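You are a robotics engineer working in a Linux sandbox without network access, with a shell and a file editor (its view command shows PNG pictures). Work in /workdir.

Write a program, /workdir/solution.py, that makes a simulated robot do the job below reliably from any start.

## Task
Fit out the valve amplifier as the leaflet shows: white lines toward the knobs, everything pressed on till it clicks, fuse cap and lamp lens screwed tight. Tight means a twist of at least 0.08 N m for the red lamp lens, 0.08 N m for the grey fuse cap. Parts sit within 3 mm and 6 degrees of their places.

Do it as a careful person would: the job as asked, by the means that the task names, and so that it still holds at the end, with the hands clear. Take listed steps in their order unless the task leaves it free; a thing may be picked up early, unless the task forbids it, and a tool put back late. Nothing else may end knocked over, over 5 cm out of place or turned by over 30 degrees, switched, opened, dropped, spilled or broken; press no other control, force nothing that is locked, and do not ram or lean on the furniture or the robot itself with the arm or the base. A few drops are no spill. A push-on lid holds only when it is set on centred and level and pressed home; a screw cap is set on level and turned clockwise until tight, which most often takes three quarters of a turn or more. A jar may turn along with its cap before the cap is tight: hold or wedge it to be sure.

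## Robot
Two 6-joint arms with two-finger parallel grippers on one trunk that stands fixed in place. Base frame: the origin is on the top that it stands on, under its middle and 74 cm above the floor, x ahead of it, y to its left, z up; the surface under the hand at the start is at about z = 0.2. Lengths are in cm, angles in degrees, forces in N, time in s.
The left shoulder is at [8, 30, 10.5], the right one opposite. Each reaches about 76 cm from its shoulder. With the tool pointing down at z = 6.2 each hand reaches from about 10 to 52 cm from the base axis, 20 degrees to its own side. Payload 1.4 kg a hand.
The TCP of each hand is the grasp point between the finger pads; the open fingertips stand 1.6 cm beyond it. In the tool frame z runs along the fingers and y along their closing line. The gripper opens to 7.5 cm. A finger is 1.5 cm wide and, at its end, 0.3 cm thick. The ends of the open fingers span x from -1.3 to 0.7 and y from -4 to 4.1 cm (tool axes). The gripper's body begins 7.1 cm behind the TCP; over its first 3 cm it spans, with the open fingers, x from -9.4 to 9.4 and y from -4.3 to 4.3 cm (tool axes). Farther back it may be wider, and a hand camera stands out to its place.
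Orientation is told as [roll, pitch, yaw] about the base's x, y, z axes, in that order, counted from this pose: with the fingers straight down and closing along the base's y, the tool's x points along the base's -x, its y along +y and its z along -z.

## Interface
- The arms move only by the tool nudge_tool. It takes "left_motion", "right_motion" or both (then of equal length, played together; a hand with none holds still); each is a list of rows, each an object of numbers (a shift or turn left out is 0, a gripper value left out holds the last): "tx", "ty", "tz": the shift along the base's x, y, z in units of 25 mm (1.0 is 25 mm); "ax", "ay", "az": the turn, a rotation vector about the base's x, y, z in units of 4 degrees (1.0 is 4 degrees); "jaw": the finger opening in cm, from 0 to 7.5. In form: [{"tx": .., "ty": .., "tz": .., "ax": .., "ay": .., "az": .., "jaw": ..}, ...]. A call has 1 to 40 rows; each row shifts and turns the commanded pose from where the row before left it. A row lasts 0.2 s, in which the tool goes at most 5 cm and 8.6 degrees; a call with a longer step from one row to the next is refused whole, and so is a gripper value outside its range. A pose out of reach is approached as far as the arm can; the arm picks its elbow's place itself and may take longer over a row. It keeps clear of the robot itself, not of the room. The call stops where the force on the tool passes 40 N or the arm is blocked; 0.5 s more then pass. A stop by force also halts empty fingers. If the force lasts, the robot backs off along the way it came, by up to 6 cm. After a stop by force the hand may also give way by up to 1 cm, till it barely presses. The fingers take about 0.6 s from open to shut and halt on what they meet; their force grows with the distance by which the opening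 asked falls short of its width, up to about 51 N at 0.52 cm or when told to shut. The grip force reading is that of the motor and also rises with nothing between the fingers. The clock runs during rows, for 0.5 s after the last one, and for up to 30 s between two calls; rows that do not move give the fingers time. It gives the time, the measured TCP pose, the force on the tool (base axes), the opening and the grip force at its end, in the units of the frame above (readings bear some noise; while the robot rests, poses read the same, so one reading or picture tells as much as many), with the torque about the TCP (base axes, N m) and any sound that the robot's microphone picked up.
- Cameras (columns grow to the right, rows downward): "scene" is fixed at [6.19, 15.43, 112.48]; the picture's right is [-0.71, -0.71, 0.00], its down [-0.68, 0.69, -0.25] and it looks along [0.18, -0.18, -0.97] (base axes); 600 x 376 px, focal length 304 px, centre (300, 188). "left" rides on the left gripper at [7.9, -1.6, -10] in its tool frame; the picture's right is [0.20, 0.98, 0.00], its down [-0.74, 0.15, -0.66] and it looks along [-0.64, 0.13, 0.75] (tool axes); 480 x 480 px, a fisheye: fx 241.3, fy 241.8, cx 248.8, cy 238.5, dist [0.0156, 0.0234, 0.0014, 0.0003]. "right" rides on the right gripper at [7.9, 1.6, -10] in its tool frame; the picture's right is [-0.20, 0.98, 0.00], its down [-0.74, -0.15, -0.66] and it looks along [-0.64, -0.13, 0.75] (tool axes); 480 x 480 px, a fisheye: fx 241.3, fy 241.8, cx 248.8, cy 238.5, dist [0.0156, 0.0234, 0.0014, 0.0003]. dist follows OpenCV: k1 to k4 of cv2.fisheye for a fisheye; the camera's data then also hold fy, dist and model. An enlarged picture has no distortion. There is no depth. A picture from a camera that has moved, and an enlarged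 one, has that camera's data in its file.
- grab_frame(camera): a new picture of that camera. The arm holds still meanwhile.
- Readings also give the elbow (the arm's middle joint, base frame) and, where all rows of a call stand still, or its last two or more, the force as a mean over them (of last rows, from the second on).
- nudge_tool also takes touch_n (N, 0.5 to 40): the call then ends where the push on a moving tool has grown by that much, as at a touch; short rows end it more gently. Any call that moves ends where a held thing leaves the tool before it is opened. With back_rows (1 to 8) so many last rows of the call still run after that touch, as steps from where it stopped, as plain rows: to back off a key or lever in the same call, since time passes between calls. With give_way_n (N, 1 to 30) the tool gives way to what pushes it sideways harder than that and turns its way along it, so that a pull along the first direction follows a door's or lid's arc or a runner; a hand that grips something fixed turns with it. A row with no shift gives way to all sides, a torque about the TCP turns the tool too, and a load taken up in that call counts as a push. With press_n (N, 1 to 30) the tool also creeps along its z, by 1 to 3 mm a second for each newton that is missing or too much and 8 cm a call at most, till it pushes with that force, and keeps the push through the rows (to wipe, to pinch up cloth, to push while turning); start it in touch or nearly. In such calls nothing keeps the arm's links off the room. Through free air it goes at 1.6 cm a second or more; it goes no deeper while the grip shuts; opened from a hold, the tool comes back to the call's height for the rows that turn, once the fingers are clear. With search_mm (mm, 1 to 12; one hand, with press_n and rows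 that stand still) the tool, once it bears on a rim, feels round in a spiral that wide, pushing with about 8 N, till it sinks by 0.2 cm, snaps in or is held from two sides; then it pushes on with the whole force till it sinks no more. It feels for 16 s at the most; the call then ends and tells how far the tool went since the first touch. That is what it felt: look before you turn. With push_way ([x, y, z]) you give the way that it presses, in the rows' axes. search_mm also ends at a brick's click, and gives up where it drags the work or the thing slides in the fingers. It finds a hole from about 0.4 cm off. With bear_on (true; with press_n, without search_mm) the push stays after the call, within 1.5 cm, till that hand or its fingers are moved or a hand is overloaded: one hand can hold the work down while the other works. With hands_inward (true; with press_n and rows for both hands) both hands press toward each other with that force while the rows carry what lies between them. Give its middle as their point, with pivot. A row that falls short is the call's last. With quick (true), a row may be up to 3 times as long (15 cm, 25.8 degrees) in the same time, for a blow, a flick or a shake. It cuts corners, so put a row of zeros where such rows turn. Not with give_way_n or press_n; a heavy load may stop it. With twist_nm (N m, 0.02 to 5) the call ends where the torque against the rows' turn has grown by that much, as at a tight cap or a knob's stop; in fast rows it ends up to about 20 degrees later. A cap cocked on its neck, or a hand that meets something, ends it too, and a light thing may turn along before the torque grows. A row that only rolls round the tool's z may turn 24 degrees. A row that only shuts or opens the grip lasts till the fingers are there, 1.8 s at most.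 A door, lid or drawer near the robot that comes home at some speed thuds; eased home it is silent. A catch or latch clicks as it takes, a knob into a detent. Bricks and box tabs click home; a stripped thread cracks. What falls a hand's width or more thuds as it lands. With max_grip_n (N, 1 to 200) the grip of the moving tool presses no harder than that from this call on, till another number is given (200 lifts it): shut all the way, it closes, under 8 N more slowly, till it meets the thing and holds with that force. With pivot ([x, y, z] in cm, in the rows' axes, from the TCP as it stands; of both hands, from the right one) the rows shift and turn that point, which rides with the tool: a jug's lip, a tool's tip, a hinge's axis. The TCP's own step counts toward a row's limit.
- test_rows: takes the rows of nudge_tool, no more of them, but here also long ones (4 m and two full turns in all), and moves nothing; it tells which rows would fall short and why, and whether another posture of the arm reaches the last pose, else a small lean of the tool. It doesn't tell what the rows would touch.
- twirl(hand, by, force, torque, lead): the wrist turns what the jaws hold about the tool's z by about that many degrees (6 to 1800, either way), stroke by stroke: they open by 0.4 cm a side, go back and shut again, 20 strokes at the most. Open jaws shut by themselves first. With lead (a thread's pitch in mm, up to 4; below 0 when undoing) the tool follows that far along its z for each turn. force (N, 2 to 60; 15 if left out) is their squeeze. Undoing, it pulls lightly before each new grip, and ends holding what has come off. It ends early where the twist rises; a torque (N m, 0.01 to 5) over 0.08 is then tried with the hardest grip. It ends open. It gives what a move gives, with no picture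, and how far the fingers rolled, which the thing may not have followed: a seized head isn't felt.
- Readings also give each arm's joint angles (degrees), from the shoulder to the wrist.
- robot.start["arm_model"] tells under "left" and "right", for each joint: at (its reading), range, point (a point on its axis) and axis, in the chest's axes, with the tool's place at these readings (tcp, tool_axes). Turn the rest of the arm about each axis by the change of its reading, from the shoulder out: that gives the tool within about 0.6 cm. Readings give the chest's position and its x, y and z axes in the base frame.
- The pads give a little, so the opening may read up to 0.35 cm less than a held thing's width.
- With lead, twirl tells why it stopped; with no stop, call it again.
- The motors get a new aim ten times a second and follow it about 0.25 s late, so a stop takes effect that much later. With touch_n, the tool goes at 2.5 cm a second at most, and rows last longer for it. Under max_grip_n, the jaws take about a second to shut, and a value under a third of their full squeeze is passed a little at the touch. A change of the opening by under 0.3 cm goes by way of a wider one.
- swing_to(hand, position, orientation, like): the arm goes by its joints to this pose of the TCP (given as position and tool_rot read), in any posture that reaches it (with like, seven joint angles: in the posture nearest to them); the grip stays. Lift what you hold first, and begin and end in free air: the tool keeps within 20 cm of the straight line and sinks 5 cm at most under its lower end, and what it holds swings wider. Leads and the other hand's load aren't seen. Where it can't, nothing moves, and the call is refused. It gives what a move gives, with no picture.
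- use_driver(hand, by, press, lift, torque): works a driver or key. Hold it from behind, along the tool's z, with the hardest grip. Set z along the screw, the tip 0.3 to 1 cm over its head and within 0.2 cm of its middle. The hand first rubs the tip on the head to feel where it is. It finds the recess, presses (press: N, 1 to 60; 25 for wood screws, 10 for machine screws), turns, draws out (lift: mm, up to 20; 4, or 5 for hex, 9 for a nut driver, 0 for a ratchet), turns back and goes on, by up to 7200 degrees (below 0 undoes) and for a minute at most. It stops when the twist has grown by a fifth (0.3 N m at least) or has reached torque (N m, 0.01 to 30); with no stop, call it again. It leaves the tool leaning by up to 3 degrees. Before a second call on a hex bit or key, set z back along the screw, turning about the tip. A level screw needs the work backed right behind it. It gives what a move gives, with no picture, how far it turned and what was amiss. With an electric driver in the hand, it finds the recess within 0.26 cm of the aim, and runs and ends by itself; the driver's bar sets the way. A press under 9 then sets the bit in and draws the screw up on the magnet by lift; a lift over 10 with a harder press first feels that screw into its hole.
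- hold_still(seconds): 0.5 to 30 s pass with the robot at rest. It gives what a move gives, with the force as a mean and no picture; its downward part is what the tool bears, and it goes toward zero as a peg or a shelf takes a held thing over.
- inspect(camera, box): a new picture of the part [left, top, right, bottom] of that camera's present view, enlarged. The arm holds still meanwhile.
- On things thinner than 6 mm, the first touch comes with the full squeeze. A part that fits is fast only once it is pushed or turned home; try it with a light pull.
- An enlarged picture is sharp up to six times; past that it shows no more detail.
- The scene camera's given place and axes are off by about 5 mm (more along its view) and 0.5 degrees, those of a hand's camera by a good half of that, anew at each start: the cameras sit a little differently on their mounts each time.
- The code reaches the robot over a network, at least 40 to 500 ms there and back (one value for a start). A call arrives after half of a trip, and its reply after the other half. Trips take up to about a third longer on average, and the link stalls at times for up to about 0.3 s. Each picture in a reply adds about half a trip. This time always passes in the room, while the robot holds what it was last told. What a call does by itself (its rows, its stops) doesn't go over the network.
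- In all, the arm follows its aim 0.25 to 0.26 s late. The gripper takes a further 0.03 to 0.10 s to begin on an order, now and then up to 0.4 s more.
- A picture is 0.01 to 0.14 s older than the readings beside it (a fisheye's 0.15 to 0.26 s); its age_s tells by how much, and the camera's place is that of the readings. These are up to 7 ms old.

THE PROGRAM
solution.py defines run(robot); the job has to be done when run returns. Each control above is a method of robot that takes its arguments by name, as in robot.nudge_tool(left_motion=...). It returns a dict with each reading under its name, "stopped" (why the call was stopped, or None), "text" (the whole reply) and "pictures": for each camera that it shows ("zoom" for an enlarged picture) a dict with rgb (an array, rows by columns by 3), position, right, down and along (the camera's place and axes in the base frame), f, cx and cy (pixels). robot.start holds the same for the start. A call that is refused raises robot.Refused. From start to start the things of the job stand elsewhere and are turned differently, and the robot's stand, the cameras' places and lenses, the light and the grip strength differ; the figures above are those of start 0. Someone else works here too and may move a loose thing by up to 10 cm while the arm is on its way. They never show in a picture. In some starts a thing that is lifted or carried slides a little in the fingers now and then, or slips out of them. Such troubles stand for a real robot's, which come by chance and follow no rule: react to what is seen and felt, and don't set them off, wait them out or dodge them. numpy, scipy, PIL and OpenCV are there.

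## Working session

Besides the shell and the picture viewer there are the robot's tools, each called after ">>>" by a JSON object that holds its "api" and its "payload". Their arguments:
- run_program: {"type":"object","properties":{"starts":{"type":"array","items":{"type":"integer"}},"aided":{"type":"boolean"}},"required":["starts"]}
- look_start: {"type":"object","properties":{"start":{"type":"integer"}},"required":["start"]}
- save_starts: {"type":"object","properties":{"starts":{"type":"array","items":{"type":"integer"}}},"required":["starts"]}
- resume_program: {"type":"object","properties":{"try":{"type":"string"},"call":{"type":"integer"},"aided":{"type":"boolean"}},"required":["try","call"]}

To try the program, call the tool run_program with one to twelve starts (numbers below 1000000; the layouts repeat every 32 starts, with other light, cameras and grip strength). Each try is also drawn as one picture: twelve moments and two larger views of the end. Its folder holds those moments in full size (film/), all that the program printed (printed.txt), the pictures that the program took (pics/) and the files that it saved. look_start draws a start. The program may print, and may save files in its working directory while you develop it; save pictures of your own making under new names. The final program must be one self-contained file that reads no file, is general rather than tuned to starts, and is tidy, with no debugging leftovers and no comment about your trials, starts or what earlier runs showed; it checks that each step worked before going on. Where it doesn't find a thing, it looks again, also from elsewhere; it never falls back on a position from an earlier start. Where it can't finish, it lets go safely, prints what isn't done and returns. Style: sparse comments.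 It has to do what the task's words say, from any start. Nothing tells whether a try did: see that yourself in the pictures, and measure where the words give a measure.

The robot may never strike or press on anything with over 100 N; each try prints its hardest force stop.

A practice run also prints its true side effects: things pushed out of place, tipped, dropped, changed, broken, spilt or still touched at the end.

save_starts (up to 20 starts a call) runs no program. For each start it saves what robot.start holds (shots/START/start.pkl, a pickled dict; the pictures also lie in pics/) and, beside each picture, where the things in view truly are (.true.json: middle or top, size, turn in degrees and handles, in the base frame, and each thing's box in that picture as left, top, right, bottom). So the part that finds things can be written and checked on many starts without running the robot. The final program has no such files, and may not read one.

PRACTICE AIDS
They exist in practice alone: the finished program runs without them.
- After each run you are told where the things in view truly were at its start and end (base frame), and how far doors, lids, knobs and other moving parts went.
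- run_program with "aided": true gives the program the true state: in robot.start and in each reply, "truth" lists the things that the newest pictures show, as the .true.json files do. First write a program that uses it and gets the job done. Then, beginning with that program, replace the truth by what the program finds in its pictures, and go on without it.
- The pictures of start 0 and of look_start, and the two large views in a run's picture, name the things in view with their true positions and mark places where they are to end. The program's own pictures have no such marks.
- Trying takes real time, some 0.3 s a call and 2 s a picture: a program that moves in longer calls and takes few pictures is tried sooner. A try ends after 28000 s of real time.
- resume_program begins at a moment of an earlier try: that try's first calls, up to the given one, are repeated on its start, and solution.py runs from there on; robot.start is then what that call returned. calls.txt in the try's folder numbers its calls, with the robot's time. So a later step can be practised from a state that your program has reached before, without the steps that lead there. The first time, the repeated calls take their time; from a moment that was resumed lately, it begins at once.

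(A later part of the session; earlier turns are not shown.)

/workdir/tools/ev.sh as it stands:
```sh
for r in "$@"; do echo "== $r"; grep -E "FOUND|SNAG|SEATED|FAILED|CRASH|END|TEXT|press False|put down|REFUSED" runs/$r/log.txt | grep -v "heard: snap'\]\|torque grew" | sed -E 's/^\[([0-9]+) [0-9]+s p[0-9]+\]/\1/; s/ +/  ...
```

>>> {"api": "run_program", "payload": {"starts": [172,173,174,175,176,177,178,179,180,181,195,161], "aided": true}}

```text
start 172: the program ran to its end; ended at 1777 s after 1076 calls; force stops 0; side effects: none; picture: runs/039_start172/film.png
truly, at the start (base frame, cm): white cartridge fuse middle [25.4, 20.5, 1.8], turned 90.0 degrees; blue can capacitor middle [18.2, 10.6, 4.5], turned -76.0 degrees; blue can capacitor middle [25.3, 31.8, 4.6], turned -135.0 degrees; small red valve middle [42.3, 35.1, 1.6], turned -179.0 degrees; small red valve middle [31.7, 36.1, 4.1], turned -167.0 degrees; screening can middle [41.3, -45.3, 4.3], turned -162.0 degrees; screening can middle [27.3, -26.3, 4.4], turned 73.0 degrees; big brown valve middle [8.9, 13.9, 2.0], turned -127.0 degrees; big brown valve middle [38.2, 20.5, 6.4], turned -99.0 degrees; tall black valve middle [54.2, 25.9, 1.6], turned 77.0 degrees; grey fuse cap middle [40.0, -22.8, 1.3], turned -146.0 degrees; red lamp lens middle [11.7, 0.1, 1.0], turned 148.0 degrees; big cream knob middle [40.1, -31.5, 1.2], turned -179.0 degrees; small black knob middle [20.2, -24.8, 1.2], turned -178.0 degrees; small black knob middle [35.0, -25.6, 1.2], turned -47.0 degrees; white disc clamp middle [32.0, 42.0, 1.0], turned 90.0 degrees
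truly, at the end (base frame, cm): white cartridge fuse middle [28.2, -14.7, 7.9], turned 49.0 degrees; blue can capacitor middle [42.8, 0.5, 10.8], turned -89.0 degrees; blue can capacitor middle [42.8, -5.5, 10.8], turned -90.0 degrees; small red valve middle [35.8, 4.1, 10.3], turned -90.0 degrees; small red valve middle [35.8, 10.1, 10.3], turned -90.0 degrees; screening can middle [35.8, 4.1, 10.5], turned -83.0 degrees; screening can middle [35.8, 10.1, 10.5], turned 147.0 degrees; big brown valve middle [35.8, -8.9, 12.2], turned -91.0 degrees; big brown valve middle [35.8, -2.3, 12.2], turned -90.0 degrees; tall black valve middle [35.8, -15.1, 11.4], turned -90.0 degrees; grey fuse cap middle [28.2, -14.7, 8.8], turned 152.0 degrees; red lamp lens middle [28.2, -8.7, 7.3], turned -140.0 degrees; big cream knob middle [28.2, 9.3, 7.6], turned -150.0 degrees; small black knob middle [28.2, -2.5, 7.6], turned -58.0 degrees; small black knob middle [28.2, 3.1, 7.6], turned -37.0 degrees; green plug middle [10.7, -60.3, 0.8], turned 90.0 degrees

start 173: the program ran to its end; ended at 1692 s after 1049 calls; force stops 0; side effects: none; picture: runs/039_start173/film.png
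truly, at the start (base frame, cm): blue can capacitor middle [31.8, 0.5, 5.0], turned -72.0 degrees; small red valve middle [42.7, 14.1, 1.6], turned 165.0 degrees; small red valve middle [38.0, 15.3, 1.7], turned -159.0 degrees; screening can middle [35.3, -63.2, 4.4], turned 175.0 degrees; screening can middle [40.5, -42.3, 4.4], turned 77.0 degrees; big brown valve middle [50.4, 14.6, 2.0], turned -71.0 degrees; big brown valve middle [54.5, 3.7, 2.0], turned -105.0 degrees; tall black valve middle [44.6, 0.5, 5.6], turned -106.0 degrees; grey fuse cap middle [38.4, -50.6, 1.3], turned -46.0 degrees; red lamp lens middle [26.7, -48.7, 1.1], turned 112.0 degrees; big cream knob middle [17.5, -37.1, 1.0], turned 107.0 degrees; small black knob middle [49.8, -60.0, 1.0], turned 103.0 degrees; small black knob middle [18.3, -51.4, 1.0], turned 176.0 degrees; clamp bridge middle [38.0, 25.9, 0.6], turned -89.0 degrees; front bezel middle [46.0, 24.5, 1.6], turned -88.0 degrees; red gear retainer middle [32.0, 31.2, 0.7], turned 90.0 degrees
truly, at the end (base frame, cm): white cartridge fuse middle [28.1, -34.7, 7.9], turned -50.0 degrees; blue can capacitor middle [42.8, -19.5, 10.8], turned -91.0 degrees; blue can capacitor middle [42.8, -25.5, 10.8], turned -91.0 degrees; small red valve middle [35.8, -15.9, 10.3], turned -90.0 degrees; small red valve middle [35.8, -9.9, 10.3], turned -91.0 degrees; screening can middle [35.8, -9.9, 10.5], turned -105.0 degrees; screening can middle [35.8, -15.9, 10.5], turned 58.0 degrees; big brown valve middle [35.8, -22.3, 12.2], turned -90.0 degrees; big brown valve middle [35.8, -28.9, 12.2], turned -90.0 degrees; tall black valve middle [35.8, -35.1, 11.4], turned -88.0 degrees; grey fuse cap middle [28.2, -34.7, 8.8], turned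 -48.0 degrees; red lamp lens middle [28.2, -28.7, 7.3], turned -134.0 degrees; big cream knob middle [28.2, -10.7, 7.6], turned -51.0 degrees; small black knob middle [28.2, -22.5, 7.6], turned 133.0 degrees; small black knob middle [28.2, -16.9, 7.6], turned -83.0 degrees; black spindle hub middle [26.5, 56.5, 0.8], turned 90.0 degrees

start 174: the program ran to its end; ended at 1943 s after 1081 calls; force stops 0; side effects: none; picture: runs/039_start174/film.png
truly, at the start (base frame, cm): blue can capacitor middle [28.9, 26.3, 1.9], turned -8.0 degrees; blue can capacitor middle [17.8, -9.0, 4.5], turned 59.0 degrees; small red valve middle [15.1, -0.5, 3.9], turned -87.0 degrees; small red valve middle [37.8, 28.2, 2.4], turned -171.0 degrees; screening can middle [19.0, -24.7, 4.4], turned 30.0 degrees; screening can middle [30.0, -54.7, 4.4], turned -179.0 degrees; big brown valve middle [46.5, 22.6, 2.0], turned 101.0 degrees; big brown valve middle [18.2, 8.4, 2.0], turned -132.0 degrees; tall black valve middle [16.9, 22.5, 1.6], turned 149.0 degrees; grey fuse cap middle [18.8, -30.6, 1.2], turned 10.0 degrees; red lamp lens middle [43.4, -41.2, 1.1], turned 163.0 degrees; big cream knob middle [25.8, -48.5, 1.2], turned 10.0 degrees; small black knob middle [14.1, -41.0, 1.0], turned 157.0 degrees; small black knob middle [35.3, -36.1, 1.2], turned -90.0 degrees; black test lead middle [20.1, -54.5, 0.4]; clamp bridge middle [39.0, 34.5, 0.6], turned -93.0 degrees
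truly, at the end (base frame, cm): white cartridge fuse middle [28.2, -24.7, 7.9], turned 58.0 degrees; blue can capacitor middle [42.8, -15.5, 10.8], turned -90.0 degrees; blue can capacitor middle [42.8, -9.5, 10.8], turned -90.0 degrees; small red valve middle [35.8, -5.9, 10.3], turned -89.0 degrees; small red valve middle [35.8, 0.1, 10.3], turned -90.0 degrees; screening can middle [35.8, -5.9, 10.5], turned 90.0 degrees; screening can middle [35.8, 0.1, 10.5], turned -98.0 degrees; big brown valve middle [35.8, -18.9, 12.2], turned -90.0 degrees; big brown valve middle [35.8, -12.3, 12.2], turned -91.0 degrees; tall black valve middle [35.8, -25.1, 11.4], turned -91.0 degrees; grey fuse cap middle [28.2, -24.7, 8.8], turned -8.0 degrees; red lamp lens middle [28.2, -18.7, 7.3], turned -83.0 degrees; big cream knob middle [28.2, -0.7, 7.6], turned 89.0 degrees; small black knob middle [28.2, -12.5, 7.6], turned -75.0 degrees; small black knob middle [28.2, -6.9, 7.6], turned 0.0 degrees; blue plug middle [10.7, -59.7, 0.8], turned 90.0 degrees

start 175: the program ran to its end; ended at 1754 s after 1033 calls; force stops 0; side effects: none; picture: runs/039_start175/film.png
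truly, at the start (base frame, cm): blue can capacitor middle [31.5, 15.8, 1.9], turned -9.0 degrees; blue can capacitor middle [11.3, 0.9, 4.5], turned -26.0 degrees; small red valve middle [35.3, 12.1, 2.5], turned 36.0 degrees; small red valve middle [58.1, 4.8, 3.9], turned 119.0 degrees; screening can middle [25.3, -50.8, 4.4], turned -10.0 degrees; screening can middle [43.4, -44.8, 4.4], turned 101.0 degrees; big brown valve middle [16.3, -2.7, 2.0], turned 33.0 degrees; big brown valve middle [41.7, 14.1, 2.0], turned -62.0 degrees; tall black valve middle [44.6, 0.5, 5.6], turned -106.0 degrees; grey fuse cap middle [37.0, -56.2, 1.3], turned -149.0 degrees; red lamp lens middle [13.1, -39.7, 1.0], turned -115.0 degrees; big cream knob middle [43.2, -60.5, 1.0], turned -63.0 degrees; small black knob middle [48.4, -46.4, 1.2], turned -12.0 degrees; small black knob middle [25.1, -44.2, 1.2], turned -33.0 degrees; clamp bridge middle [39.0, 24.5, 0.6], turned -93.0 degrees; black test lead middle [20.1, -64.5, 0.4]
truly, at the end (base frame, cm): white cartridge fuse middle [28.2, -34.7, 7.9], turned -17.0 degrees; blue can capacitor middle [42.8, -25.6, 10.8], turned -90.0 degrees; blue can capacitor middle [42.8, -19.6, 10.8], turned -91.0 degrees; small red valve middle [35.9, -16.0, 10.3], turned -91.0 degrees; small red valve middle [35.9, -10.0, 10.3], turned -91.0 degrees; screening can middle [35.9, -10.0, 10.5], turned 70.0 degrees; screening can middle [35.9, -16.0, 10.5], turned 131.0 degrees; big brown valve middle [35.8, -22.4, 12.2], turned -90.0 degrees; big brown valve middle [35.8, -29.0, 12.2], turned -90.0 degrees; tall black valve middle [35.8, -35.2, 11.4], turned -89.0 degrees; grey fuse cap middle [28.2, -34.8, 8.8], turned -138.0 degrees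; red lamp lens middle [28.2, -28.8, 7.3], turned -20.0 degrees; big cream knob middle [28.3, -10.8, 7.6], turned -4.0 degrees; small black knob middle [28.2, -22.6, 7.6], turned -42.0 degrees; small black knob middle [28.2, -17.0, 7.6], turned 47.0 degrees; black plug middle [10.7, -62.7, 0.8], turned 90.0 degrees

start 176: the program ran to its end; ended at 1620 s after 950 calls; force stops 0; side effects: none; picture: runs/039_start176/film.png
truly, at the start (base frame, cm): white cartridge fuse middle [25.4, 20.5, 1.8], turned 90.0 degrees; blue can capacitor middle [16.9, 18.0, 1.7], turned -84.0 degrees; blue can capacitor middle [31.8, 20.5, 5.0], turned -72.0 degrees; small red valve middle [15.5, -1.0, 3.9], turned -117.0 degrees; small red valve middle [53.4, 34.0, 3.9], turned 5.0 degrees; screening can middle [34.3, -37.1, 4.4], turned 33.0 degrees; big brown valve middle [52.7, 26.7, 2.0], turned -31.0 degrees; big brown valve middle [36.8, 35.3, 2.1], turned 77.0 degrees; tall black valve middle [28.0, 35.4, 1.8], turned -39.0 degrees; grey fuse cap middle [32.2, -23.5, 1.3], turned 27.0 degrees; red lamp lens middle [17.1, -13.7, 1.0], turned -31.0 degrees; big cream knob middle [65.2, -33.6, 1.0], turned 121.0 degrees; small black knob middle [48.3, -28.8, 1.2], turned 156.0 degrees; small black knob middle [37.4, -27.6, 1.2], turned -67.0 degrees; white disc clamp middle [32.0, 42.0, 1.0], turned 90.0 degrees; clamp bridge middle [39.0, 44.5, 0.6], turned -93.0 degrees
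truly, at the end (base frame, cm): white cartridge fuse middle [28.2, -14.7, 7.9], turned 58.0 degrees; blue can capacitor middle [42.8, -5.5, 10.8], turned -90.0 degrees; blue can capacitor middle [42.8, 0.5, 10.8], turned -90.0 degrees; small red valve middle [35.8, 4.1, 10.3], turned -91.0 degrees; screening can middle [35.8, 4.1, 10.5], turned 62.0 degrees; screening can middle [35.8, 10.1, 10.5], turned 113.0 degrees; big brown valve middle [35.8, -8.9, 12.2], turned -90.0 degrees; big brown valve middle [35.8, -2.3, 12.2], turned -89.0 degrees; tall black valve middle [35.8, -15.1, 11.4], turned -91.0 degrees; grey fuse cap middle [28.2, -14.7, 8.8], turned 27.0 degrees; red lamp lens middle [28.2, -8.7, 7.3], turned 40.0 degrees; big cream knob middle [28.2, 9.3, 7.6], turned -177.0 degrees; small black knob middle [28.2, -2.5, 7.6], turned -153.0 degrees; small black knob middle [28.2, 3.1, 7.6], turned 2.0 degrees; grey gear middle [25.0, 51.2, 0.9], turned 90.0 degrees; white gear middle [25.0, 44.5, 0.9], turned 90.0 degrees

start 177: the program ran to its end; ended at 1497 s after 871 calls; force stops 0; side effects: drv bezel tipped; drv bezel was pushed out of place; picture: runs/039_start177/film.png
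truly, at the start (base frame, cm): white cartridge fuse middle [25.4, 15.5, 1.8], turned 90.0 degrees; blue can capacitor middle [46.6, 30.6, 1.9], turned 35.0 degrees; blue can capacitor middle [16.6, 20.5, 4.5], turned 63.0 degrees; small red valve middle [31.8, 30.5, 4.1], turned 120.0 degrees; small red valve middle [14.2, -5.4, 3.9], turned -78.0 degrees; screening can middle [22.4, -43.3, 4.4], turned 85.0 degrees; screening can middle [51.4, -34.5, 4.4], turned 91.0 degrees; big brown valve middle [44.7, 22.0, 6.4], turned -80.0 degrees; big brown valve middle [12.9, 9.3, 2.0], turned 48.0 degrees; tall black valve middle [44.6, 15.5, 5.6], turned -106.0 degrees; red lamp lens middle [19.2, -34.7, 1.0], turned -36.0 degrees; big cream knob middle [30.0, -36.6, 1.2], turned -109.0 degrees; small black knob middle [32.3, -29.0, 1.2], turned -71.0 degrees; clamp bridge middle [38.9, 38.3, 0.6], turned -99.0 degrees; white disc clamp middle [32.0, 37.0, 1.0], turned 90.0 degrees; front bezel middle [46.4, 40.0, 1.6], turned -84.0 degrees
truly, at the end (base frame, cm): white cartridge fuse middle [28.2, -19.7, 7.9], turned 52.0 degrees; blue can capacitor middle [42.8, -10.5, 10.8], turned -91.0 degrees; blue can capacitor middle [42.8, -4.5, 10.8], turned -90.0 degrees; small red valve middle [35.8, 5.1, 10.3], turned -90.0 degrees; small red valve middle [35.8, -0.9, 10.3], turned -90.0 degrees; screening can middle [35.8, -0.9, 10.5], turned -165.0 degrees; screening can middle [35.8, 5.1, 10.5], turned 151.0 degrees; big brown valve middle [35.8, -7.3, 12.2], turned -91.0 degrees; big brown valve middle [35.8, -13.9, 12.2], turned -91.0 degrees; tall black valve middle [35.8, -20.1, 11.4], turned -90.0 degrees; grey fuse cap middle [28.2, -19.7, 8.8], turned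 143.0 degrees; red lamp lens middle [28.2, -13.7, 7.3], turned 134.0 degrees; big cream knob middle [28.2, 4.3, 7.6], turned -59.0 degrees; small black knob middle [28.2, -1.9, 7.6], turned -51.0 degrees; small black knob middle [28.2, -7.5, 7.6], turned -167.0 degrees; blue plug middle [10.7, -58.3, 0.8], turned 90.0 degrees

start 178: the program ran to its end; ended at 2050 s after 1068 calls; force stops 0; side effects: none; picture: runs/039_start178/film.png
truly, at the start (base frame, cm): white cartridge fuse middle [25.4, 20.5, 1.8], turned 90.0 degrees; blue can capacitor middle [11.9, 13.1, 4.5], turned -140.0 degrees; blue can capacitor middle [31.2, 34.9, 1.9], turned -164.0 degrees; small red valve middle [18.5, 0.1, 3.9], turned -23.0 degrees; small red valve middle [11.4, 19.6, 3.9], turned -174.0 degrees; screening can middle [28.6, -25.7, 4.4], turned 128.0 degrees; screening can middle [46.8, -29.0, 4.4], turned 42.0 degrees; big brown valve middle [55.2, 25.9, 2.0], turned 119.0 degrees; big brown valve middle [40.5, 34.9, 2.1], turned 98.0 degrees; tall black valve middle [53.2, 32.3, 1.6], turned -11.0 degrees; grey fuse cap middle [31.5, -42.5, 1.3], turned -38.0 degrees; red lamp lens middle [49.5, -2.0, 1.1], turned -103.0 degrees; big cream knob middle [50.0, -36.4, 1.2], turned -135.0 degrees; small black knob middle [37.3, -22.4, 1.2], turned 93.0 degrees; small black knob middle [40.3, -27.2, 1.2], turned 131.0 degrees; clamp bridge middle [39.0, 44.5, 0.6], turned -93.0 degrees
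truly, at the end (base frame, cm): white cartridge fuse middle [28.2, -14.7, 7.9], turned 47.0 degrees; blue can capacitor middle [42.8, 0.5, 10.8], turned -90.0 degrees; blue can capacitor middle [42.8, -5.5, 10.8], turned -90.0 degrees; small red valve middle [35.8, 10.1, 10.3], turned -90.0 degrees; small red valve middle [35.8, 4.1, 10.3], turned -91.0 degrees; screening can middle [35.8, 4.1, 10.5], turned -162.0 degrees; screening can middle [35.8, 10.1, 10.5], turned 142.0 degrees; big brown valve middle [35.8, -8.9, 12.2], turned -90.0 degrees; big brown valve middle [35.8, -2.3, 12.2], turned -89.0 degrees; tall black valve middle [35.8, -15.1, 11.4], turned -90.0 degrees; grey fuse cap middle [28.2, -14.7, 8.8], turned 24.0 degrees; red lamp lens middle [28.2, -8.7, 7.3], turned -87.0 degrees; big cream knob middle [28.2, 9.3, 7.6], turned -96.0 degrees; small black knob middle [28.2, -2.5, 7.6], turned 113.0 degrees; small black knob middle [28.2, 3.1, 7.6], turned 162.0 degrees; green plug middle [10.7, -60.3, 0.8], turned 90.0 degrees

start 179: the program ran to its end; ended at 2018 s after 999 calls; force stops 0; side effects: none; picture: runs/039_start179/film.png
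truly, at the start (base frame, cm): blue can capacitor middle [37.9, 15.2, 1.9], turned -7.0 degrees; blue can capacitor middle [15.0, 1.9, 4.5], turned 100.0 degrees; small red valve middle [43.5, 13.3, 3.9], turned 9.0 degrees; small red valve middle [25.4, 6.9, 4.5], turned -82.0 degrees; screening can middle [14.8, -46.8, 4.3], turned -169.0 degrees; screening can middle [56.0, -51.2, 4.3], turned 6.0 degrees; big brown valve middle [53.1, 5.0, 2.0], turned 151.0 degrees; big brown valve middle [18.7, -7.0, 2.0], turned -6.0 degrees; tall black valve middle [15.8, 15.6, 1.6], turned -172.0 degrees; grey fuse cap middle [23.4, -45.9, 1.3], turned 40.0 degrees; red lamp lens middle [18.6, -20.3, 1.0], turned 8.0 degrees; big cream knob middle [40.6, -56.1, 1.2], turned 91.0 degrees; small black knob middle [29.9, -52.1, 1.2], turned -136.0 degrees; small black knob middle [50.5, -57.2, 1.1], turned -166.0 degrees; black test lead middle [20.1, -64.5, 0.4]; clamp bridge middle [39.3, 25.8, 0.6], turned -95.0 degrees
truly, at the end (base frame, cm): white cartridge fuse middle [28.2, -34.7, 7.9], turned -18.0 degrees; blue can capacitor middle [42.8, -25.5, 10.8], turned -89.0 degrees; blue can capacitor middle [42.8, -19.5, 10.8], turned -90.0 degrees; small red valve middle [35.8, -15.9, 10.3], turned -89.0 degrees; small red valve middle [35.8, -9.9, 10.3], turned -90.0 degrees; screening can middle [35.8, -15.9, 10.5], turned -30.0 degrees; screening can middle [35.8, -9.9, 10.5], turned 47.0 degrees; big brown valve middle [35.8, -28.9, 12.2], turned -94.0 degrees; big brown valve middle [35.8, -22.3, 12.2], turned -90.0 degrees; tall black valve middle [35.8, -35.1, 11.4], turned -93.0 degrees; grey fuse cap middle [28.2, -34.7, 8.8], turned 79.0 degrees; red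 lamp lens middle [28.2, -28.7, 7.3], turned 103.0 degrees; big cream knob middle [28.2, -10.7, 7.6], turned 150.0 degrees; small black knob middle [28.2, -16.9, 7.6], turned -78.0 degrees; small black knob middle [28.2, -22.5, 7.6], turned -127.0 degrees; black plug middle [10.7, -62.7, 0.8], turned 90.0 degrees

start 180: the program ran to its end; ended at 1808 s after 1105 calls; force stops 0; side effects: none; picture: runs/039_start180/film.png
truly, at the start (base frame, cm): white cartridge fuse middle [25.4, 20.5, 1.8], turned 90.0 degrees; blue can capacitor middle [21.9, 32.4, 4.5], turned 155.0 degrees; blue can capacitor middle [11.1, 12.1, 1.7], turned -158.0 degrees; small red valve middle [18.6, 6.5, 3.9], turned -82.0 degrees; small red valve middle [17.4, 12.7, 3.9], turned -122.0 degrees; screening can middle [42.9, -24.3, 4.4], turned 112.0 degrees; screening can middle [29.3, -23.5, 4.4], turned 107.0 degrees; big brown valve middle [54.9, 26.7, 2.0], turned 141.0 degrees; big brown valve middle [38.2, 20.5, 6.4], turned -99.0 degrees; tall black valve middle [31.7, 15.5, 5.2], turned 92.0 degrees; grey fuse cap middle [13.9, -1.5, 1.2], turned 118.0 degrees; big cream knob middle [37.1, -23.4, 1.2], turned 86.0 degrees; small black knob middle [44.0, -41.7, 1.0], turned -92.0 degrees; small black knob middle [52.8, -30.2, 1.0], turned -174.0 degrees; white disc clamp middle [32.0, 42.0, 1.0], turned 90.0 degrees; clamp bridge middle [39.0, 44.5, 0.6], turned -93.0 degrees
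truly, at the end (base frame, cm): white cartridge fuse middle [28.2, -14.7, 7.9], turned 58.0 degrees; blue can capacitor middle [42.8, 0.5, 10.8], turned -90.0 degrees; blue can capacitor middle [42.8, -5.5, 10.8], turned -89.0 degrees; small red valve middle [35.8, 10.1, 10.3], turned -91.0 degrees; small red valve middle [35.8, 4.1, 10.3], turned -89.0 degrees; screening can middle [35.8, 4.1, 10.5], turned 151.0 degrees; screening can middle [35.8, 10.1, 10.5], turned -173.0 degrees; big brown valve middle [35.8, -8.9, 12.2], turned -91.0 degrees; big brown valve middle [35.8, -2.3, 12.2], turned -90.0 degrees; tall black valve middle [35.8, -15.1, 11.4], turned -89.0 degrees; grey fuse cap middle [28.2, -14.7, 8.8], turned 78.0 degrees; red lamp lens middle [28.2, -8.7, 7.3], turned 137.0 degrees; big cream knob middle [28.2, 9.3, 7.6], turned 67.0 degrees; small black knob middle [28.2, 3.1, 7.6], turned -4.0 degrees; small black knob middle [28.2, -2.5, 7.6], turned -25.0 degrees; blue plug middle [10.7, -53.3, 0.8], turned 90.0 degrees

start 181: the program ran to its end; ended at 1896 s after 1012 calls; force stops 0; side effects: none; picture: runs/039_start181/film.png
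truly, at the start (base frame, cm): white cartridge fuse middle [25.4, 15.5, 1.8], turned 90.0 degrees; blue can capacitor middle [17.9, 26.5, 4.5], turned -140.0 degrees; blue can capacitor middle [62.3, 28.2, 4.5], turned 90.0 degrees; small red valve middle [15.2, 11.5, 1.5], turned -93.0 degrees; small red valve middle [7.0, 9.1, 1.5], turned -11.0 degrees; screening can middle [15.0, -23.5, 4.3], turned -78.0 degrees; screening can middle [33.6, -31.0, 4.4], turned -155.0 degrees; big brown valve middle [44.6, 21.9, 6.4], turned -78.0 degrees; big brown valve middle [52.6, 19.4, 2.3], turned 120.0 degrees; tall black valve middle [15.3, 3.6, 1.6], turned 14.0 degrees; grey fuse cap middle [20.2, -15.7, 1.3], turned -118.0 degrees; red lamp lens middle [25.6, -32.2, 1.1], turned 62.0 degrees; big cream knob middle [43.6, -35.0, 1.2], turned -31.0 degrees; small black knob middle [22.0, -37.8, 1.2], turned -103.0 degrees; small black knob middle [26.3, -26.7, 1.2], turned 94.0 degrees; clamp bridge middle [39.0, 39.5, 0.6], turned -93.0 degrees
truly, at the end (base frame, cm): white cartridge fuse middle [28.1, -19.7, 7.9], turned 51.0 degrees; blue can capacitor middle [42.8, -10.5, 10.8], turned -90.0 degrees; blue can capacitor middle [42.8, -4.5, 10.8], turned -90.0 degrees; small red valve middle [35.8, 5.1, 10.3], turned -89.0 degrees; small red valve middle [35.8, -0.9, 10.3], turned -91.0 degrees; screening can middle [35.8, -0.9, 10.5], turned 2.0 degrees; screening can middle [35.8, 5.1, 10.5], turned -85.0 degrees; big brown valve middle [35.8, -7.3, 12.2], turned -91.0 degrees; big brown valve middle [35.8, -13.9, 12.2], turned -90.0 degrees; tall black valve middle [35.8, -20.1, 11.4], turned -91.0 degrees; grey fuse cap middle [28.2, -19.7, 8.8], turned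 -97.0 degrees; red lamp lens middle [28.2, -13.7, 7.3], turned -168.0 degrees; big cream knob middle [28.2, 4.3, 7.6], turned 9.0 degrees; small black knob middle [28.2, -1.9, 7.6], turned 57.0 degrees; small black knob middle [28.2, -7.5, 7.6], turned -97.0 degrees; blue plug middle [10.7, -58.3, 0.8], turned 90.0 degrees

start 195: the program ran to its end; ended at 2768 s after 1594 calls; force stops 0; side effects: none; picture: runs/039_start195/film.png
truly, at the start (base frame, cm): blue can capacitor middle [38.2, 16.9, 5.0], turned -84.0 degrees; blue can capacitor middle [39.3, 24.6, 4.6], turned 31.0 degrees; small red valve middle [33.0, 24.9, 4.1], turned 31.0 degrees; small red valve middle [15.0, 15.5, 3.9], turned -95.0 degrees; screening can middle [13.1, -38.0, 4.3], turned -66.0 degrees; screening can middle [49.8, -40.5, 4.4], turned 7.0 degrees; big brown valve middle [58.9, 20.8, 2.0], turned 83.0 degrees; big brown valve middle [13.0, 6.6, 2.0], turned -4.0 degrees; tall black valve middle [53.3, 12.3, 1.7], turned 97.0 degrees; grey fuse cap middle [43.9, -39.4, 1.3], turned 149.0 degrees; red lamp lens middle [14.8, -27.9, 1.0], turned 11.0 degrees; big cream knob middle [44.3, -56.0, 1.0], turned -157.0 degrees; small black knob middle [10.5, -12.6, 1.0], turned 26.0 degrees; small black knob middle [35.0, -41.2, 1.2], turned 84.0 degrees; black test lead middle [20.1, -54.5, 0.4]; clamp bridge middle [39.0, 34.5, 0.6], turned -93.0 degrees
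truly, at the end (base frame, cm): white cartridge fuse middle [28.1, -24.7, 7.9], turned 50.0 degrees; blue can capacitor middle [42.8, -9.5, 10.8], turned -90.0 degrees; blue can capacitor middle [42.8, -15.5, 10.8], turned -90.0 degrees; small red valve middle [35.8, 0.1, 10.3], turned -89.0 degrees; small red valve middle [35.8, -5.9, 10.3], turned -91.0 degrees; screening can middle [35.8, -5.9, 10.5], turned 73.0 degrees; screening can middle [35.8, 0.1, 10.5], turned 67.0 degrees; big brown valve middle [35.8, -18.9, 12.2], turned -90.0 degrees; big brown valve middle [35.8, -12.3, 12.2], turned -91.0 degrees; tall black valve middle [35.8, -25.1, 11.4], turned -91.0 degrees; grey fuse cap middle [28.2, -24.7, 8.8], turned -180.0 degrees; red lamp lens middle [28.2, -18.7, 7.3], turned -34.0 degrees; big cream knob middle [28.2, -0.7, 7.6], turned -97.0 degrees; small black knob middle [28.2, -12.5, 7.6], turned 57.0 degrees; small black knob middle [28.2, -6.9, 7.6], turned 121.0 degrees; black spindle hub middle [26.5, 66.5, 0.8], turned 90.0 degrees

start 161: the program ran to its end; ended at 2196 s after 1243 calls; force stops 0; side effects: none; picture: runs/039_start161/film.png
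truly, at the start (base frame, cm): blue can capacitor middle [45.7, 22.5, 2.7], turned -3.0 degrees; blue can capacitor middle [58.0, 14.1, 1.7], turned 126.0 degrees; small red valve middle [37.9, 21.7, 2.6], turned 15.0 degrees; small red valve middle [16.4, -8.3, 3.9], turned 59.0 degrees; screening can middle [33.6, -34.2, 4.4], turned -171.0 degrees; screening can middle [52.8, -51.7, 4.3], turned 138.0 degrees; big brown valve middle [51.9, 18.9, 2.0], turned -179.0 degrees; big brown valve middle [38.2, 10.5, 6.4], turned -99.0 degrees; tall black valve middle [23.5, 24.8, 1.8], turned 82.0 degrees; grey fuse cap middle [49.9, -41.1, 1.3], turned -60.0 degrees; red lamp lens middle [24.0, -43.5, 1.1], turned 118.0 degrees; big cream knob middle [34.8, -51.8, 1.2], turned 27.0 degrees; small black knob middle [28.0, -37.8, 1.2], turned -15.0 degrees; small black knob middle [44.6, -41.2, 1.2], turned 111.0 degrees; black test lead middle [20.1, -54.5, 0.4]; clamp bridge middle [39.0, 34.5, 0.6], turned -93.0 degrees
truly, at the end (base frame, cm): white cartridge fuse middle [28.1, -24.7, 7.9], turned 31.0 degrees; blue can capacitor middle [49.9, 36.2, 1.9], turned -17.0 degrees; blue can capacitor middle [42.8, -9.5, 10.8], turned -90.0 degrees; small red valve middle [35.8, -5.9, 10.3], turned -90.0 degrees; small red valve middle [35.8, 0.1, 10.3], turned -91.0 degrees; screening can middle [35.8, 0.1, 10.5], turned -120.0 degrees; screening can middle [35.8, -5.9, 10.5], turned -162.0 degrees; big brown valve middle [35.8, -18.9, 12.2], turned -90.0 degrees; big brown valve middle [35.8, -12.3, 12.2], turned -90.0 degrees; tall black valve middle [35.8, -25.1, 11.4], turned -89.0 degrees; grey fuse cap middle [28.2, -24.7, 8.8], turned -49.0 degrees; red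 lamp lens middle [28.2, -18.7, 7.3], turned -91.0 degrees; big cream knob middle [28.2, -0.7, 7.6], turned 85.0 degrees; small black knob middle [28.2, -12.5, 7.6], turned 105.0 degrees; small black knob middle [28.2, -6.9, 7.6], turned 150.0 degrees; blue plug middle [10.7, -59.7, 0.8], turned 90.0 degrees
```

```bash
cd /workdir; ls; wc -l src/*.py; N=14 W=190 sh tools/ev.sh 039_start177 039_start161 039_start195
```

```text
exp
mk.sh
pics
runs
shots
solution.py
src
start0
tools
   323 src/arm.py
   114 src/bench.py
    93 src/berths.py
    89 src/cam.py
   207 src/find.py
   493 src/job.py
   119 src/kin.py
    94 src/parts.py
   220 src/plan.py
   135 src/room.py
    68 src/route.py
   128 src/scout.py
   155 src/shape.py
   214 src/station.py
  2452 total
== 039_start177
118 FOUND
175 put down C[-16.9 -17.9 2.1]L-60
871 END [] cpu79 real2251
== 039_start161
110 FOUND
127  stopped in row 9 (left hand): the held thing left the tool
127 SNAG a part has slipped from the left hand @ persist:2378 <lambda>:2614 fit:2389 insert:2204 offer:2158 reach:1608 go:1445 travel:843 follow:804
145 FOUND C?
152 SNAG the blue capacitor is not where it was @ persist:2378 <lambda>:2614 fit:2387 fetch:2291 pick:2029
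168 FOUND C?
191 put down C[-25.1 24.5 1.9]L-30
331 FOUND
344 SNAG the blue capacitor is not where it was @ persist:2378 <lambda>:2614 fit:2387 fetch:2291 pick:2043
364 FOUND C[16.0 48.5 1.9]L-1050.0 ERR[1.1 -.2 .0]
368 SNAG the blue capacitor is not where it was @ persist:2378 <lambda>:2614 fit:2387 fetch:2290
385 FOUND
390 SNAG the blue capacitor is not where it was @ persist:2378 <lambda>:2614 fit:2387 fetch:2290
410 FOUND
== 039_start195
113 FOUND can?
133 FOUND can?
171 FOUND
248  None ['the left tool went since the first touch: [-0.19, 0.14, 0.0]']
250 press False dip:1.04 2:1.05 3:1.06 4:1.06 4:1.06
270  None ['the left tool went since the first touch: [0.33, 0.06, -0.11]']
272 press False dip:0.98 2:1.0 3:1.0 4:0.99 4:0.98
471  None ["right hand : row 1 (row 1: the arm would meet the robot's body; short by 0.6 cm and 3.0 degrees)"]
481 put down can[-24.8 7.7 4.3]
546 put down B[-21.5 20.2 3.3]L63
602 put down B[-25.2 24.3 2.1]L-29
748 put down T[-25.0 26.3 1.8]L-29
832 SNAG the fuse is not where it was @ persist:2378 <lambda>:2614 fit:2387 fetch:2291 pick:2043
848 FOUND f?
```

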